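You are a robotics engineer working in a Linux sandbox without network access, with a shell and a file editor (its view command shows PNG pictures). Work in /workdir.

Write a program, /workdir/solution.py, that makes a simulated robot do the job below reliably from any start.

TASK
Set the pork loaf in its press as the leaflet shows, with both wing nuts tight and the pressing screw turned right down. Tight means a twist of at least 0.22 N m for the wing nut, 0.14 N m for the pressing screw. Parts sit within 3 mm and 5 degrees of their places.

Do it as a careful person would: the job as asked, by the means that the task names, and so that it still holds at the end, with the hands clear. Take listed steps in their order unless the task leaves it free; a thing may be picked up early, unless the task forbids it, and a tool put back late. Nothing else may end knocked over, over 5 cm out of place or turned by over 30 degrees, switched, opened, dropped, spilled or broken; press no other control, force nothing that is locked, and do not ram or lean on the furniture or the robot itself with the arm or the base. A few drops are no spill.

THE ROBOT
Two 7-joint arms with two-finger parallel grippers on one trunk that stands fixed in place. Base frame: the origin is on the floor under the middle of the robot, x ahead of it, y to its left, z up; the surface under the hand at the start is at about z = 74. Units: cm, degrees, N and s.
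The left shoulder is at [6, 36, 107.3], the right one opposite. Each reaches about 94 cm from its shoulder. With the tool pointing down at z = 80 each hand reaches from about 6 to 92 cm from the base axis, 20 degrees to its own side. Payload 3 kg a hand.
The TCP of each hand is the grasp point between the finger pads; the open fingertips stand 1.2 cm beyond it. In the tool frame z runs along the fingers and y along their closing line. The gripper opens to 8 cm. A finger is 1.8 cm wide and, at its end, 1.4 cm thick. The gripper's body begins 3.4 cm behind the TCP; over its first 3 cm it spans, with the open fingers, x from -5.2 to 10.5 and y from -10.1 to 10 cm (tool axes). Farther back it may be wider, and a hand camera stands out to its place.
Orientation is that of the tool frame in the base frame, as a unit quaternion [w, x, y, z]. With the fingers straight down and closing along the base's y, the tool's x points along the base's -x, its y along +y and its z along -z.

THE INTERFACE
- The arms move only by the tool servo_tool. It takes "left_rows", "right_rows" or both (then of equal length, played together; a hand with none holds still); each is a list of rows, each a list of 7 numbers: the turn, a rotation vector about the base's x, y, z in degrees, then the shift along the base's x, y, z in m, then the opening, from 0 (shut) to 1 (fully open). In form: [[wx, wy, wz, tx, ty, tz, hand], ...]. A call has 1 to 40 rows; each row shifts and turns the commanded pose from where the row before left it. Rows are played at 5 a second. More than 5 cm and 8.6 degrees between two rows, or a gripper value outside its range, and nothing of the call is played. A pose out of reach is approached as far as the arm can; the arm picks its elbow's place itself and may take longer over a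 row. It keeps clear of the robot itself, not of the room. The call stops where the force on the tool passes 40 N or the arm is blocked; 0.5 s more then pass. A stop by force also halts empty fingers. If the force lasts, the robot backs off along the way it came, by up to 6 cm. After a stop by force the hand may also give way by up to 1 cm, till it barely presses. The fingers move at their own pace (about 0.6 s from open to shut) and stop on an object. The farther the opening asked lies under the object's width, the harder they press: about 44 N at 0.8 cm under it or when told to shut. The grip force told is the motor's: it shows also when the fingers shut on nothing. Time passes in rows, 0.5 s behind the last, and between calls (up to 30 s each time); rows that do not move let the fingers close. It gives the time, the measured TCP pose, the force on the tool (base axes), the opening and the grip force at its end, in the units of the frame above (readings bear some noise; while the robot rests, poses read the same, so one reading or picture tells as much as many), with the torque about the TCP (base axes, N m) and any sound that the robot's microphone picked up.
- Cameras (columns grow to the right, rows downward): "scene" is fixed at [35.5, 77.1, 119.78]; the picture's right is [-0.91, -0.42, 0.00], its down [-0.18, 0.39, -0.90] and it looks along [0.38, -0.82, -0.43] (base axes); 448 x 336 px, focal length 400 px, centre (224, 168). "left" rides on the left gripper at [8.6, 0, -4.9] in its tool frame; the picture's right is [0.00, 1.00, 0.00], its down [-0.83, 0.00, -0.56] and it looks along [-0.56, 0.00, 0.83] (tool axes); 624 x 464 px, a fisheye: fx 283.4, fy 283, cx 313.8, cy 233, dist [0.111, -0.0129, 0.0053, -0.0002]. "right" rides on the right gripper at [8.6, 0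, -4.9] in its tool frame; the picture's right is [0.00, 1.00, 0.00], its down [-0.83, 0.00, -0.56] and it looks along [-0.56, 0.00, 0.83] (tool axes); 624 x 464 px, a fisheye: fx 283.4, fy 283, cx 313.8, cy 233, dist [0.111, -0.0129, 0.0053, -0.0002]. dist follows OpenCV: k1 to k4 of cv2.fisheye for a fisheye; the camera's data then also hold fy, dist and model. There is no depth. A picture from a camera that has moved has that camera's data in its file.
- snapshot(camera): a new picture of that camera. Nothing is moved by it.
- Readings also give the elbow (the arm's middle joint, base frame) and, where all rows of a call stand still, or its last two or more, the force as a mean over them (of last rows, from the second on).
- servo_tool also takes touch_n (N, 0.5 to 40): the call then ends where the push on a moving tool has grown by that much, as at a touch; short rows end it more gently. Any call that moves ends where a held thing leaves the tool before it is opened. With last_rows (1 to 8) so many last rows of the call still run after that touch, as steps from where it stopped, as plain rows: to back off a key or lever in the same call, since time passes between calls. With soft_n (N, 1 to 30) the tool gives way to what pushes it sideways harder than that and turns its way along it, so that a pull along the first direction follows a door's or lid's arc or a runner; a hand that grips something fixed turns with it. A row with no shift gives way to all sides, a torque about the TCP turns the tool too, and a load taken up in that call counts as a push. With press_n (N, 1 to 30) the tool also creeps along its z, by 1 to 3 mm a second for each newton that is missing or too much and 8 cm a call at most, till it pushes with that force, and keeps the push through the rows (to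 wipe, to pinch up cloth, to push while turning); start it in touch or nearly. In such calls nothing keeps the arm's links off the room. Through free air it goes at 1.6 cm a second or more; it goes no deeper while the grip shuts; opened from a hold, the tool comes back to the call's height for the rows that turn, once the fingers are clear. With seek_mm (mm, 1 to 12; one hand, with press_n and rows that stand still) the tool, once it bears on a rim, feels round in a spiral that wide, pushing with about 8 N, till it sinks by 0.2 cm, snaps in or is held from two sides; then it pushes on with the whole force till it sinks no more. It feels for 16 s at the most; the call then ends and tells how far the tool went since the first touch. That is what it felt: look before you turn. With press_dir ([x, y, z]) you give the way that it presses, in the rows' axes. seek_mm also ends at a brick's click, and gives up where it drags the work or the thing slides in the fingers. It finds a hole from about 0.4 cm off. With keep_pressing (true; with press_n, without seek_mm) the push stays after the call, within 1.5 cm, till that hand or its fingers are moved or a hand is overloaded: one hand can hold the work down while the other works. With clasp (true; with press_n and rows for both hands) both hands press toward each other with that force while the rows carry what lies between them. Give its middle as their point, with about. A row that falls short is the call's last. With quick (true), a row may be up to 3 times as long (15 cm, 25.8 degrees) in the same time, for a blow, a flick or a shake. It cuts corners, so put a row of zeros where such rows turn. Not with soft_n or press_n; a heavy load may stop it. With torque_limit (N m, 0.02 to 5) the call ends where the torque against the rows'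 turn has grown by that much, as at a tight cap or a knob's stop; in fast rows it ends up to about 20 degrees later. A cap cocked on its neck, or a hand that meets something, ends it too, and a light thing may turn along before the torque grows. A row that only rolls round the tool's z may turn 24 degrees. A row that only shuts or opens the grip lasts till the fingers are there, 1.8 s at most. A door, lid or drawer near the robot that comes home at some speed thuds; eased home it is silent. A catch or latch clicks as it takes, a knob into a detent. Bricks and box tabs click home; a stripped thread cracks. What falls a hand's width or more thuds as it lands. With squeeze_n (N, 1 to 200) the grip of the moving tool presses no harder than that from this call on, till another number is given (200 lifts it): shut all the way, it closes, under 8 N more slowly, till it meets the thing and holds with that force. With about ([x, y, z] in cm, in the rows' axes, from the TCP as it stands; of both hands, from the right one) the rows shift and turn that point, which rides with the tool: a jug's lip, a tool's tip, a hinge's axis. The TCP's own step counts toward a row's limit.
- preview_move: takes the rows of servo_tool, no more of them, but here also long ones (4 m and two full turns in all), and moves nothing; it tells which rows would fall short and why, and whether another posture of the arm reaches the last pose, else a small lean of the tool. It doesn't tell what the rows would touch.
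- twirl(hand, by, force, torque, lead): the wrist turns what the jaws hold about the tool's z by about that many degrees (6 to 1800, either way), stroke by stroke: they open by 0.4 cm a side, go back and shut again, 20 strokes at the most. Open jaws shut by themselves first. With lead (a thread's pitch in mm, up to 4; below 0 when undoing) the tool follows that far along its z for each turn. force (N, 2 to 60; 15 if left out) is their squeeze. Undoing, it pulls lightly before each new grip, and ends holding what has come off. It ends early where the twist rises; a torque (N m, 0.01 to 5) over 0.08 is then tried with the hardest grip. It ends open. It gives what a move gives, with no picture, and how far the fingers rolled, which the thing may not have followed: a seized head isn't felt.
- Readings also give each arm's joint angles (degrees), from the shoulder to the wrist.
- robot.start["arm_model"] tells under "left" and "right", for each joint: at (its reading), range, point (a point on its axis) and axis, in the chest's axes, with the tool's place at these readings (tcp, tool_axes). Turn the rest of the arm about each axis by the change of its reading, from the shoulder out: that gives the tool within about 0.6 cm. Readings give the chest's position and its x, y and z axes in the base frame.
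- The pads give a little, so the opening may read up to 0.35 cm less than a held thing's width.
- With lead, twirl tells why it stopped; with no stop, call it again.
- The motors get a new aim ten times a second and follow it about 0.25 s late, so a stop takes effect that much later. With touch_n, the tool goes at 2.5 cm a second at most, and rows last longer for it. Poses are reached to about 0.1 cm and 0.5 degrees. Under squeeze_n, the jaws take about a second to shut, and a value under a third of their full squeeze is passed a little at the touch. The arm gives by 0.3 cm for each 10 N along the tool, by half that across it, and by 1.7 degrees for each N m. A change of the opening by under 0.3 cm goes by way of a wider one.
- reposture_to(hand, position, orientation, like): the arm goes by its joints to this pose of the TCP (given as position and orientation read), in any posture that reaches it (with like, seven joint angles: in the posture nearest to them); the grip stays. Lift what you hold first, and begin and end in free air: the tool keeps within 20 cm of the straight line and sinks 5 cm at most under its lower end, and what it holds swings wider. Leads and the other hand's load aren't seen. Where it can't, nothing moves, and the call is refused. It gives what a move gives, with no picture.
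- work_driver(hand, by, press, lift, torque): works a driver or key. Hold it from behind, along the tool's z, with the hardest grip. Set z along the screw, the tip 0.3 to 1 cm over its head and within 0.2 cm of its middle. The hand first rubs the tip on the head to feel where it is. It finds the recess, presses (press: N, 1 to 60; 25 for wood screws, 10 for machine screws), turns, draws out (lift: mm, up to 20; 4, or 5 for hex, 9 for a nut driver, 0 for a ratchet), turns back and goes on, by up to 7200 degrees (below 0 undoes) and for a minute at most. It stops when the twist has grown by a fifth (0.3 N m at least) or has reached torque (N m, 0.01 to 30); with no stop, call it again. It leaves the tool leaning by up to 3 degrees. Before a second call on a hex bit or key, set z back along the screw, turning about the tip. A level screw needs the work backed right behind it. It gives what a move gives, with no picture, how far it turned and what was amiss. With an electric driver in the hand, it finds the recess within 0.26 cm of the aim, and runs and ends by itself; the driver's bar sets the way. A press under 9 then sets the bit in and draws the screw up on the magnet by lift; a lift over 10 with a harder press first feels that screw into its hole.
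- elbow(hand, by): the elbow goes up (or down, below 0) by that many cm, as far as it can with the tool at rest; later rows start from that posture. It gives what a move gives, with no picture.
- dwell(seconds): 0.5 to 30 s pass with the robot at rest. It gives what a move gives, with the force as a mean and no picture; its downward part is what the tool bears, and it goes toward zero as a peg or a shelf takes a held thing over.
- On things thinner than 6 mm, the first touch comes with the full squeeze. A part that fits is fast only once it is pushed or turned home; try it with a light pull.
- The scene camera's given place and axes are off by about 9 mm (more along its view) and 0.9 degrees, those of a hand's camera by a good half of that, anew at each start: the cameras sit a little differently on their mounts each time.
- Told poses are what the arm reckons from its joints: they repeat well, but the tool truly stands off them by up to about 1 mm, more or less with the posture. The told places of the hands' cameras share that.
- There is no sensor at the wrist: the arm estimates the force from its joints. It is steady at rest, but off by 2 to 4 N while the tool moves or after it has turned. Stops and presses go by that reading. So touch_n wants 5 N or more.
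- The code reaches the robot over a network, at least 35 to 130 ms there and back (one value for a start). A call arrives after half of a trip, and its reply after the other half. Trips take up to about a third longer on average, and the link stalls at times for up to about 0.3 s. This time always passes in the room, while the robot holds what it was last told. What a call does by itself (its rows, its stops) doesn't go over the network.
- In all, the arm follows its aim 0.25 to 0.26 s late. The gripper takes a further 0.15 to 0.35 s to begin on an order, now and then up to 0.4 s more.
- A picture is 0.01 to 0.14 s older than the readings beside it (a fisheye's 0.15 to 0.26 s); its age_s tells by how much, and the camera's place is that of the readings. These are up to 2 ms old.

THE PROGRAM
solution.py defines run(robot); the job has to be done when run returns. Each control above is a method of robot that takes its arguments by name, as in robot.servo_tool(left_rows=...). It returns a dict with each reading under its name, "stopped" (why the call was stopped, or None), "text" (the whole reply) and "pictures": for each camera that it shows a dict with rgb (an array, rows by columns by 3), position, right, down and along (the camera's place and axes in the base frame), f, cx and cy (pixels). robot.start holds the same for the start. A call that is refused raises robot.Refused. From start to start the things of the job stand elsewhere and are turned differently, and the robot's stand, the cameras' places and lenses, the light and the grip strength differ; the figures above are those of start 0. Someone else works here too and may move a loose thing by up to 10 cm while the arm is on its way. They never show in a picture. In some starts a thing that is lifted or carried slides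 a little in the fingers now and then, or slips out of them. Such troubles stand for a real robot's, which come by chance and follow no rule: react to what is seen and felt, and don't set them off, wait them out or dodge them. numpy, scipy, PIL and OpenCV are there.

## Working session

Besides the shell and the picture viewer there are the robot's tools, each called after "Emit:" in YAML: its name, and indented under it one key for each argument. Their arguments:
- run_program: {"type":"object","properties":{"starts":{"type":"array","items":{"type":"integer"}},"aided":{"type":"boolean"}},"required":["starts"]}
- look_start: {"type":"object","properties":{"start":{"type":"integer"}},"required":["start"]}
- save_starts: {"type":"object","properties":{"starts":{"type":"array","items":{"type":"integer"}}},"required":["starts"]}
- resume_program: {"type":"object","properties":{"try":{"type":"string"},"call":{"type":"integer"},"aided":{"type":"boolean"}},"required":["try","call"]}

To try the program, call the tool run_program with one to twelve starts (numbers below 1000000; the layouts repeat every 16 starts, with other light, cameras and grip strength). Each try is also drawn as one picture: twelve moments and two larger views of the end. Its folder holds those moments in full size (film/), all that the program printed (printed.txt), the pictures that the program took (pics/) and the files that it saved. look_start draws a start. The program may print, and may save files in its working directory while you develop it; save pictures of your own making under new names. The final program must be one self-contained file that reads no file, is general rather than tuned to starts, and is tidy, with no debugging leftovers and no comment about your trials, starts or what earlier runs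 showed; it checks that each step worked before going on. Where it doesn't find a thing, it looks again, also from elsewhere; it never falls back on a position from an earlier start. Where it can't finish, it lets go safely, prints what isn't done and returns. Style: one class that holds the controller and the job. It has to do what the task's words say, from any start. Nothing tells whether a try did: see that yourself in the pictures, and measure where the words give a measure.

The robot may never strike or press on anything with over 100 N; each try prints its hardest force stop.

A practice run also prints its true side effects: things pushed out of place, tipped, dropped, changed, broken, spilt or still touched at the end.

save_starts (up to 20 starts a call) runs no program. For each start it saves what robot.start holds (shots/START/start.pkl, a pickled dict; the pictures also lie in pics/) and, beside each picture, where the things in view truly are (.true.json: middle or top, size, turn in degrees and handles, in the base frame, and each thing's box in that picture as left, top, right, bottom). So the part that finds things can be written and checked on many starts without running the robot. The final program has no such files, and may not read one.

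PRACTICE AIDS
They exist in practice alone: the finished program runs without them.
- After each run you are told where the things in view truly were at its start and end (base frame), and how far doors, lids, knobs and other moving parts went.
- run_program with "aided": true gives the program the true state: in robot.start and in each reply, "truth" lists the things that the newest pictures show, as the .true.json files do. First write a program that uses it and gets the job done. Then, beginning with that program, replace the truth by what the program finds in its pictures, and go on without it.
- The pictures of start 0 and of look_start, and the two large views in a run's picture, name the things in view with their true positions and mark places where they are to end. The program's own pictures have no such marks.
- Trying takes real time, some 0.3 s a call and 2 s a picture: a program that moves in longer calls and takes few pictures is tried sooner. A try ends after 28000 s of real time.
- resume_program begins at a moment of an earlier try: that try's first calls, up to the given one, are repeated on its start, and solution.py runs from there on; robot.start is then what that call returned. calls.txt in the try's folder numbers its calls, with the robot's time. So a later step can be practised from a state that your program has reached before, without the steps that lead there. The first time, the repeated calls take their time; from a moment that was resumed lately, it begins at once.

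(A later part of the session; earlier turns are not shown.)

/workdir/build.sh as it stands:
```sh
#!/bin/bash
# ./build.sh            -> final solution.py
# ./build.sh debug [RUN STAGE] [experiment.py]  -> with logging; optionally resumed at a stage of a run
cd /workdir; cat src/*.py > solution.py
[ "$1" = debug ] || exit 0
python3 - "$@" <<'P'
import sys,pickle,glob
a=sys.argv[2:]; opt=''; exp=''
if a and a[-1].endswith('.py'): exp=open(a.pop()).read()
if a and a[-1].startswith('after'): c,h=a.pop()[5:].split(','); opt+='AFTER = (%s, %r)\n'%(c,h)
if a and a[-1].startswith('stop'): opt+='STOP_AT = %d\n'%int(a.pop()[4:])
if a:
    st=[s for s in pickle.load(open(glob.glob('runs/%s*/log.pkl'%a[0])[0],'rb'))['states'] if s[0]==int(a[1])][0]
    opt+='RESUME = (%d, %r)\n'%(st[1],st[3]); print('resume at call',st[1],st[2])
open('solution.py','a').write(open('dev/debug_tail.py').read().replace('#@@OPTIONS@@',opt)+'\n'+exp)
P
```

```bash
cd /workdir && ./build.sh && awk 'length>100' solution.py | wc -l && python -c "import ast;ast.parse(open('solution.py').read())" && wc -l solution.py && diff -r src src_033 | head -150
```

```text
0
2096 solution.py
diff -r src/00_head.py src_033/00_head.py
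21c21
< REACH, STRETCH = 71.1, 71.6     # how far the wrist is taken from the shoulder, and at need
---
> REACH = 71.1                    # farthest that the wrist is taken from the shoulder
diff -r src/40_arms.py src_033/40_arms.py
32,34c32,33
<     usable = ((reach[..., 0] < STRETCH) & (reach[..., 0] > 30) & (abs(twist + 45) < 154)
<               & (np.where(upright > 0.9, 0.99, 0.97) > (forearm * z).sum(-1))
<               & (upright > 0.3) & (lean_of(tools) < 66))
---
>     usable = ((reach[..., 0] < REACH) & (reach[..., 0] > 30) & (abs(twist + 45) < 154)
>               & ((forearm * z).sum(-1) < 0.97) & (upright > 0.3) & (lean_of(tools) < 66))
142,145c141,144
< def obstacles(bodies, table, wall):
<     """Height maps, widened by each of MARGINS and for the arm; left of this y there is a wall."""
<     heights = height_map(bodies, table, 0.2)
<     heights[:, grid(0.2)[0, :, 1] > wall] = table + 27
---
> def obstacles(bodies, table, sides):
>     """Height maps, widened by each of MARGINS and for the arm; beside the table all is wall."""
>     heights, across = height_map(bodies, table, 0.2), grid(0.2)[0, :, 1]
>     heights[:, (across < sides[0]) | (across > sides[1])] = table + 27
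189c188
<             + 20 * ramp(arm.reach, REACH, STRETCH) + 0.2 * ((arm.twist + 45) / 150) ** 2)
---
>             + 0.2 * ((arm.twist + 45) / 150) ** 2)
diff -r src/45_plans.py src_033/45_plans.py
263,265c263,264
<                       for yaw in range(0, 360, 15) for pitch in range(-40, 41, 10)])
<     edges = np.sign(tools[:, 2, :1].round(3)) * tools[:, :2, 0]
<     tools[:, :2, 3] -= FINGERTIP * tools[:, :2, 2] - 0.9 * edges
---
>                       for yaw in range(0, 360, 15) for pitch in range(-20, 21, 10)])
>     tools[:, :2, 3] -= FINGERTIP * tools[:, :2, 2]
diff -r src/50_job.py src_033/50_job.py
197c197,198
<         return obstacles(bodies, self.table, grid(0.5)[self.inside > 0][:, 1].max() + 1)
---
>         across = grid(0.5)[self.inside > 0][:, 1]
>         return obstacles(bodies, self.table, (across.min() - 1, across.max() + 1))
```

```bash
cd /workdir && rm -rf src_035 && cp -r src src_035 && cp solution.py solution_035.py && cat dev/short.sh dev/brief.sh; ls runs | tail
```

```text
#!/bin/bash
# short.sh RUN : picks, drops, surveys (dropped part only), troubles
grep -v "^      fit\|STROKE\|play {'touch\|  aim\|elbow [lr]\|picked\|  shut\|MISS\|TEXT\|survey v" /workdir/runs/$1*/log.txt | sed 's/F\[.*//; s/  */ /g' | cut -c1-${2:-150}
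#!/bin/bash
# essentials of a run's log
for d in /workdir/runs/$1*; do echo "### $(basename $d)"; grep -v "^      fit\|Traceback\|^  File\|^    [a-z~(]\|^SystemExit\|^$" $d/log.txt | grep -E "${2:-trouble|not found|pick |seek|stopped|end,|Error|not done}" | sed 's/stopped in row \([0-9]*\) ([a-z]* hand)/row\1/; s/the force on the tool changed.*/touch/; s/it sank and bears.*/sank/; s/; the commanded.*//; s/, .press_dir.: \[0, 0, -1\]//' | cut -c1-${3:-170}; done
031_start33
032_start33
033_start48
033_start50
033_start51
033_start52
033_start55
033_start62
034_start48
034_start62
```

Emit:
run_program:
  starts: [49,53,54,56,57,58]

```text
start 49: the program ran to its end; ended at 1408 s after 683 calls; force stops 0; side effects: none; picture: runs/035_start49/film.png
truly, at the start (base frame, cm): press foot middle [75.3, -6.9, 82.0], turned 40.0 degrees; steel mould middle [76.2, 18.2, 79.3], turned -112.0 degrees; wrapped pork loaf middle [86.4, 29.4, 78.7], turned 55.0 degrees; press plunger middle [75.7, 32.9, 76.3], turned 6.0 degrees; cross bar middle [84.1, -32.9, 76.2], turned 41.0 degrees; spacer tube middle [70.0, 11.5, 80.8], turned -90.0 degrees; spacer tube middle [82.0, 11.5, 80.8], turned -90.0 degrees; wing nut middle [67.3, -40.5, 75.9], turned 151.0 degrees; wing nut middle [62.6, -47.4, 75.1], turned 165.0 degrees; pressing screw middle [70.2, -32.5, 77.8], turned 177.0 degrees; bamboo board middle [77.6, -37.9, 75.7], turned -89.0 degrees; bamboo board middle [76.0, 22.0, 75.9], turned -90.0 degrees
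truly, at the end (base frame, cm): press foot middle [68.5, -5.7, 82.0], turned 51.0 degrees; steel mould middle [68.5, -5.8, 79.7], turned -114.0 degrees; press plunger middle [68.4, -5.7, 84.5], turned -22.0 degrees; cross bar middle [68.6, -5.7, 87.8], turned 51.0 degrees; spacer tube middle [64.1, -11.2, 81.2], turned -141.0 degrees; spacer tube middle [72.9, -0.3, 81.2], turned -117.0 degrees; wing nut middle [64.1, -11.2, 89.5], turned 112.0 degrees; wing nut middle [72.9, -0.3, 89.5], turned -72.0 degrees; pressing screw middle [68.6, -5.7, 89.0], turned -109.0 degrees
trouble: the arm was stopped: stopped in row 9 (right hand): the held thing left the tool; the commanded pose is now the measured one
trouble: things near the nut are not where they were
trouble: the nut has slipped from the fingers
done: the loaf is in the press, and the nuts and the screw are tight

start 53: the program ran to its end; ended at 1381 s after 704 calls; force stops 0; side effects: none; picture: runs/035_start53/film.png
truly, at the start (base frame, cm): press foot middle [74.1, -2.0, 82.0], turned 40.0 degrees; steel mould middle [57.6, 1.2, 78.5], turned -147.0 degrees; wrapped pork loaf middle [72.8, 39.7, 78.7], turned 90.0 degrees; press plunger middle [84.7, 32.0, 76.1], turned 171.0 degrees; cross bar middle [85.7, -34.1, 75.5], turned -40.0 degrees; spacer tube middle [63.5, 17.3, 80.8], turned -96.0 degrees; spacer tube middle [75.4, 16.1, 80.8], turned -96.0 degrees; wing nut middle [68.8, -34.1, 75.9], turned -120.0 degrees; wing nut middle [73.2, -45.6, 76.0], turned -98.0 degrees; pressing screw middle [58.6, -25.8, 77.0], turned 151.0 degrees; bamboo board middle [71.4, -31.0, 75.7], turned -93.0 degrees; bamboo board middle [70.5, 27.2, 75.9], turned -96.0 degrees
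truly, at the end (base frame, cm): press foot middle [68.6, -3.7, 82.0], turned 26.0 degrees; steel mould middle [68.5, -3.8, 79.7], turned -163.0 degrees; press plunger middle [68.5, -3.7, 84.5], turned 47.0 degrees; cross bar middle [68.5, -3.8, 87.8], turned -155.0 degrees; spacer tube middle [74.9, -0.7, 81.2], turned -85.0 degrees; spacer tube middle [62.3, -6.8, 81.2], turned -107.0 degrees; wing nut middle [74.9, -0.7, 89.5], turned 141.0 degrees; wing nut middle [62.3, -6.8, 89.5], turned -58.0 degrees; pressing screw middle [68.5, -3.8, 89.0], turned -105.0 degrees; bamboo board middle [70.5, 27.2, 75.9], turned -96.0 degrees; bamboo board middle [71.4, -31.0, 75.7], turned -93.0 degrees
trouble: the foot did not slide: stopped in row 15 (right hand): the held thing left the tool; the commanded pose is now the measured one
trouble: the mould is not seen to sit where it should
trouble: the tube has slipped from the fingers
trouble: the arm was stopped: stopped in row 15 (left hand): the held thing left the tool; the commanded pose is now the measured one
done: the loaf is in the press, and the nuts and the screw are tight

start 54: the program ran to its end; ended at 614 s after 292 calls; force stops 0; side effects: gio mould on the floor; picture: runs/035_start54/film.png
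truly, at the start (base frame, cm): press foot middle [79.8, 8.9, 82.0], turned 95.0 degrees; steel mould middle [56.5, 25.6, 79.0], turned 165.0 degrees; wrapped pork loaf middle [75.9, 39.6, 78.7], turned 81.0 degrees; press plunger middle [82.8, 28.5, 76.3], turned -90.0 degrees; cross bar middle [60.8, -39.8, 74.6], turned -19.0 degrees; spacer tube middle [65.0, 26.5, 80.8], turned -90.0 degrees; spacer tube middle [77.0, 26.5, 80.8], turned -90.0 degrees; wing nut middle [62.5, -15.2, 75.9], turned 142.0 degrees; wing nut middle [54.9, -29.1, 75.1], turned -63.0 degrees; pressing screw middle [63.9, -0.1, 77.0], turned -23.0 degrees; bamboo board middle [71.0, -21.0, 75.7], turned -90.0 degrees
truly, at the end (base frame, cm): press foot middle [68.0, 8.8, 82.0], turned 117.0 degrees; steel mould middle [-32.9, 63.2, 2.9], turned -91.0 degrees; wrapped pork loaf middle [75.9, 39.6, 78.7], turned 81.0 degrees; press plunger middle [82.8, 28.5, 76.3], turned -90.0 degrees; cross bar middle [60.8, -39.8, 74.6], turned -19.0 degrees; spacer tube middle [65.0, 26.5, 80.8], turned -90.0 degrees; spacer tube middle [77.0, 26.5, 80.8], turned -90.0 degrees; wing nut middle [62.5, -15.2, 75.9], turned 142.0 degrees; wing nut middle [54.9, -29.1, 75.1], turned -63.0 degrees; pressing screw middle [63.9, -0.1, 77.0], turned -23.0 degrees
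trouble: not found: leaflet
trouble: the arm was stopped: stopped in row 10 (right hand): the held thing left the tool; the commanded pose is now the measured one
trouble: not found: mould
trouble: not found: mould
trouble: no mould was seen that a hand could take
trouble: not found: mould
trouble: not found: mould
trouble: no mould was seen that a hand could take
trouble: not found: mould
trouble: not found: mould
not done: put the mould in place; put the loaf in place; put the plunger in place; put the tube in place; put the tube in place; put the bar in place; put the nut in place; tighten the nut; put the nut in place; tighten the nut; put the screw in place; tighten the screw; move the hands clear

start 56: the program ran to its end; ended at 1534 s after 728 calls; force stops 1, the hardest at 40 N; side effects: none; picture: runs/035_start56/film.png
truly, at the start (base frame, cm): press foot middle [75.1, 9.1, 82.0], turned -87.0 degrees; steel mould middle [63.7, 17.3, 78.5], turned -180.0 degrees; wrapped pork loaf middle [82.3, 50.8, 78.7], turned 74.0 degrees; press plunger middle [59.8, 4.0, 75.5], turned -37.0 degrees; cross bar middle [53.7, -16.9, 75.3], turned 81.0 degrees; spacer tube middle [63.0, 28.7, 80.8], turned -95.0 degrees; spacer tube middle [74.9, 27.6, 80.8], turned -95.0 degrees; wing nut middle [64.1, -24.6, 75.9], turned -83.0 degrees; wing nut middle [60.0, -28.6, 75.9], turned -157.0 degrees; pressing screw middle [65.7, -18.9, 77.8], turned -167.0 degrees; bamboo board middle [69.9, 38.6, 75.9], turned -95.0 degrees; bamboo board middle [70.1, -23.9, 75.7], turned -83.0 degrees; leaflet middle [98.1, 10.4, 87.3], turned -85.0 degrees
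truly, at the end (base frame, cm): press foot middle [70.4, 4.9, 82.0], turned -85.0 degrees; steel mould middle [70.5, 4.9, 79.7], turned 5.0 degrees; press plunger middle [70.5, 4.9, 84.5], turned -60.0 degrees; cross bar middle [70.5, 4.9, 87.8], turned 95.0 degrees; spacer tube middle [69.9, 11.9, 81.2], turned -103.0 degrees; spacer tube middle [71.0, -2.0, 81.2], turned -80.0 degrees; wing nut middle [69.8, 11.9, 89.5], turned 170.0 degrees; wing nut middle [71.0, -2.0, 89.5], turned 118.0 degrees; pressing screw middle [70.5, 4.9, 89.0], turned -75.0 degrees; bamboo board middle [70.1, -23.9, 75.7], turned -83.0 degrees; bamboo board middle [69.9, 38.6, 75.9], turned -95.0 degrees
trouble: the nut has slipped from the fingers
trouble: no nut was seen that a hand could take
trouble: the fingers did not get hold of the nut
trouble: the fingers did not get hold of the nut
trouble: the fingers did not get hold of the nut
done: the loaf is in the press, and the nuts and the screw are tight

start 57: the program ran to its end; ended at 1098 s after 565 calls; force stops 0; side effects: none; picture: runs/035_start57/film.png
truly, at the start (base frame, cm): press foot middle [74.5, -3.1, 82.0], turned -94.0 degrees; steel mould middle [61.5, -4.0, 78.5], turned 106.0 degrees; wrapped pork loaf middle [72.0, 36.1, 78.7], turned 41.0 degrees; press plunger middle [56.8, 17.4, 75.5], turned 160.0 degrees; cross bar middle [70.7, -47.0, 76.0], turned -99.0 degrees; spacer tube middle [66.4, 15.5, 80.8], turned -88.0 degrees; spacer tube middle [78.4, 15.9, 80.8], turned -88.0 degrees; wing nut middle [66.7, -27.4, 75.9], turned -55.0 degrees; wing nut middle [60.7, -43.6, 75.9], turned -168.0 degrees; pressing screw middle [57.3, -21.1, 77.8], turned 104.0 degrees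; bamboo board middle [69.3, -34.4, 75.7], turned -83.0 degrees; bamboo board middle [72.0, 26.2, 75.9], turned -88.0 degrees
truly, at the end (base frame, cm): press foot middle [70.9, -2.2, 82.0], turned -99.0 degrees; steel mould middle [71.0, -2.2, 79.7], turned 125.0 degrees; press plunger middle [71.0, -2.2, 84.5], turned 93.0 degrees; cross bar middle [71.0, -2.2, 87.8], turned -99.0 degrees; spacer tube middle [69.9, -9.1, 81.2], turned -94.0 degrees; spacer tube middle [71.9, 4.8, 81.2], turned -93.0 degrees; wing nut middle [71.9, 4.7, 89.5], turned -114.0 degrees; wing nut middle [69.9, -9.1, 89.5], turned 119.0 degrees; pressing screw middle [71.0, -2.2, 89.0], turned 71.0 degrees; bamboo board middle [69.3, -34.4, 75.7], turned -83.0 degrees; bamboo board middle [72.0, 26.2, 75.9], turned -88.0 degrees
trouble: things near the nut are not where they were
done: the loaf is in the press, and the nuts and the screw are tight

start 58: the program ran to its end; ended at 1089 s after 540 calls; force stops 0; side effects: none; picture: runs/035_start58/film.png
truly, at the start (base frame, cm): press foot middle [73.9, 1.1, 82.0], turned -23.0 degrees; steel mould middle [55.2, 26.4, 78.5], turned -44.0 degrees; wrapped pork loaf middle [67.0, 33.3, 78.7], turned 61.0 degrees; press plunger middle [56.0, 7.9, 75.5], turned 48.0 degrees; cross bar middle [75.9, -44.0, 75.8], turned -102.0 degrees; spacer tube middle [67.1, 20.6, 80.8], turned -87.0 degrees; spacer tube middle [79.0, 21.3, 80.8], turned -87.0 degrees; wing nut middle [66.4, -38.1, 75.9], turned -21.0 degrees; wing nut middle [60.6, -43.3, 75.9], turned 116.0 degrees; pressing screw middle [59.5, -31.6, 77.8], turned -157.0 degrees; bamboo board middle [69.9, -29.9, 75.7], turned -84.0 degrees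; bamboo board middle [72.5, 31.4, 75.9], turned -87.0 degrees
truly, at the end (base frame, cm): press foot middle [67.6, 1.8, 82.0], turned -43.0 degrees; steel mould middle [67.7, 1.8, 79.7], turned 10.0 degrees; press plunger middle [67.7, 1.9, 84.5], turned 26.0 degrees; cross bar middle [67.6, 1.8, 87.8], turned -43.0 degrees; spacer tube middle [72.7, -3.0, 81.2], turned -47.0 degrees; spacer tube middle [62.4, 6.5, 81.2], turned -104.0 degrees; wing nut middle [62.4, 6.5, 89.5], turned 150.0 degrees; wing nut middle [72.7, -3.0, 89.5], turned 23.0 degrees; pressing screw middle [67.6, 1.8, 89.0], turned -103.0 degrees; bamboo board middle [69.9, -29.9, 75.7], turned -84.0 degrees; bamboo board middle [72.5, 31.4, 75.9], turned -87.0 degrees
trouble: things near the foot are not where they were
done: the loaf is in the press, and the nuts and the screw are tight
```

```bash
cd /workdir && ls runs/035_start54 runs/035_start54/pics | head -60; cut -c1-200 runs/035_start54/calls.txt | head -90
```

```text
runs/035_start54:
calls.txt
film
film.png
pics
printed.txt
solution.py

runs/035_start54/pics:
000_left.json
000_left.png
000_right.json
000_right.png
000_scene.json
000_scene.png
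002_left.json
002_left.png
003_right.json
003_right.png
006_left.json
006_left.png
007_right.json
007_right.png
012_left.json
012_left.png
013_right.json
013_right.png
015_left.json
015_left.png
016_right.json
016_right.png
019_left.json
019_left.png
020_right.json
020_right.png
022_left.json
022_left.png
023_right.json
023_right.png
027_left.json
027_left.png
030_right.json
030_right.png
037_left.json
037_left.png
038_right.json
038_right.png
041_left.json
041_left.png
042_right.json
042_right.png
044_left.json
044_left.png
045_right.json
045_right.png
048_left.json
048_left.png
049_right.json
049_right.png
051_left.json
1 3.1 s servo_tool
2 3.2 s snapshot
3 3.4 s snapshot
4 5.5 s servo_tool
5 5.6 s snapshot
6 5.8 s snapshot
7 9.5 s servo_tool
8 10.6 s elbow
9 12.0 s elbow
10 12.2 s snapshot
11 12.3 s snapshot
12 15.0 s servo_tool
13 15.2 s snapshot
14 15.3 s snapshot
15 19.3 s servo_tool
16 19.4 s snapshot
17 19.6 s snapshot
18 24.1 s servo_tool
19 24.2 s snapshot
20 24.5 s snapshot
21 28.0 s servo_tool
22 29.4 s elbow
23 29.5 s snapshot
24 33.7 s servo_tool
25 33.9 s snapshot
26 64.7 s servo_tool
27 67.0 s servo_tool
28 71.5 s servo_tool
29 73.9 s servo_tool
30 74.1 s snapshot
31 74.3 s snapshot
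32 76.5 s servo_tool
33 76.6 s snapshot
34 76.8 s snapshot
35 80.6 s servo_tool
36 80.7 s snapshot
37 81.0 s snapshot
38 83.7 s servo_tool
39 83.8 s snapshot
40 84.0 s snapshot
41 87.8 s servo_tool
42 88.1 s snapshot
43 88.4 s snapshot
44 92.9 s servo_tool
45 93.0 s snapshot
46 93.3 s snapshot
47 96.6 s servo_tool
48 97.8 s elbow
49 97.9 s snapshot
50 101.8 s servo_tool
51 103.0 s elbow
52 103.1 s snapshot
53 115.8 s servo_tool
54 121.1 s servo_tool
55 121.2 s snapshot
56 122.2 s servo_tool
57 128.9 s servo_tool
58 130.2 s servo_tool
59 133.6 s servo_tool
60 134.7 s servo_tool
61 136.5 s servo_tool
62 141.9 s servo_tool
63 143.6 s servo_tool
64 146.7 s servo_tool
65 146.8 s snapshot
66 151.8 s servo_tool
67 157.9 s servo_tool
68 158.1 s snapshot
69 159.1 s servo_tool
70 162.1 s servo_tool
71 163.9 s servo_tool
72 167.5 s servo_tool
73 170.2 s servo_tool
74 171.7 s servo_tool
75 174.0 s servo_tool
76 179.3 s servo_tool
77 181.9 s servo_tool
78 182.1 s snapshot
79 182.3 s snapshot
80 184.5 s servo_tool
81 184.7 s snapshot
82 184.9 s snapshot
83 188.6 s servo_tool
84 188.8 s snapshot
85 189.0 s snapshot
86 191.7 s servo_tool
87 191.8 s snapshot
88 192.1 s snapshot
89 196.0 s servo_tool
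90 196.1 s snapshot
```

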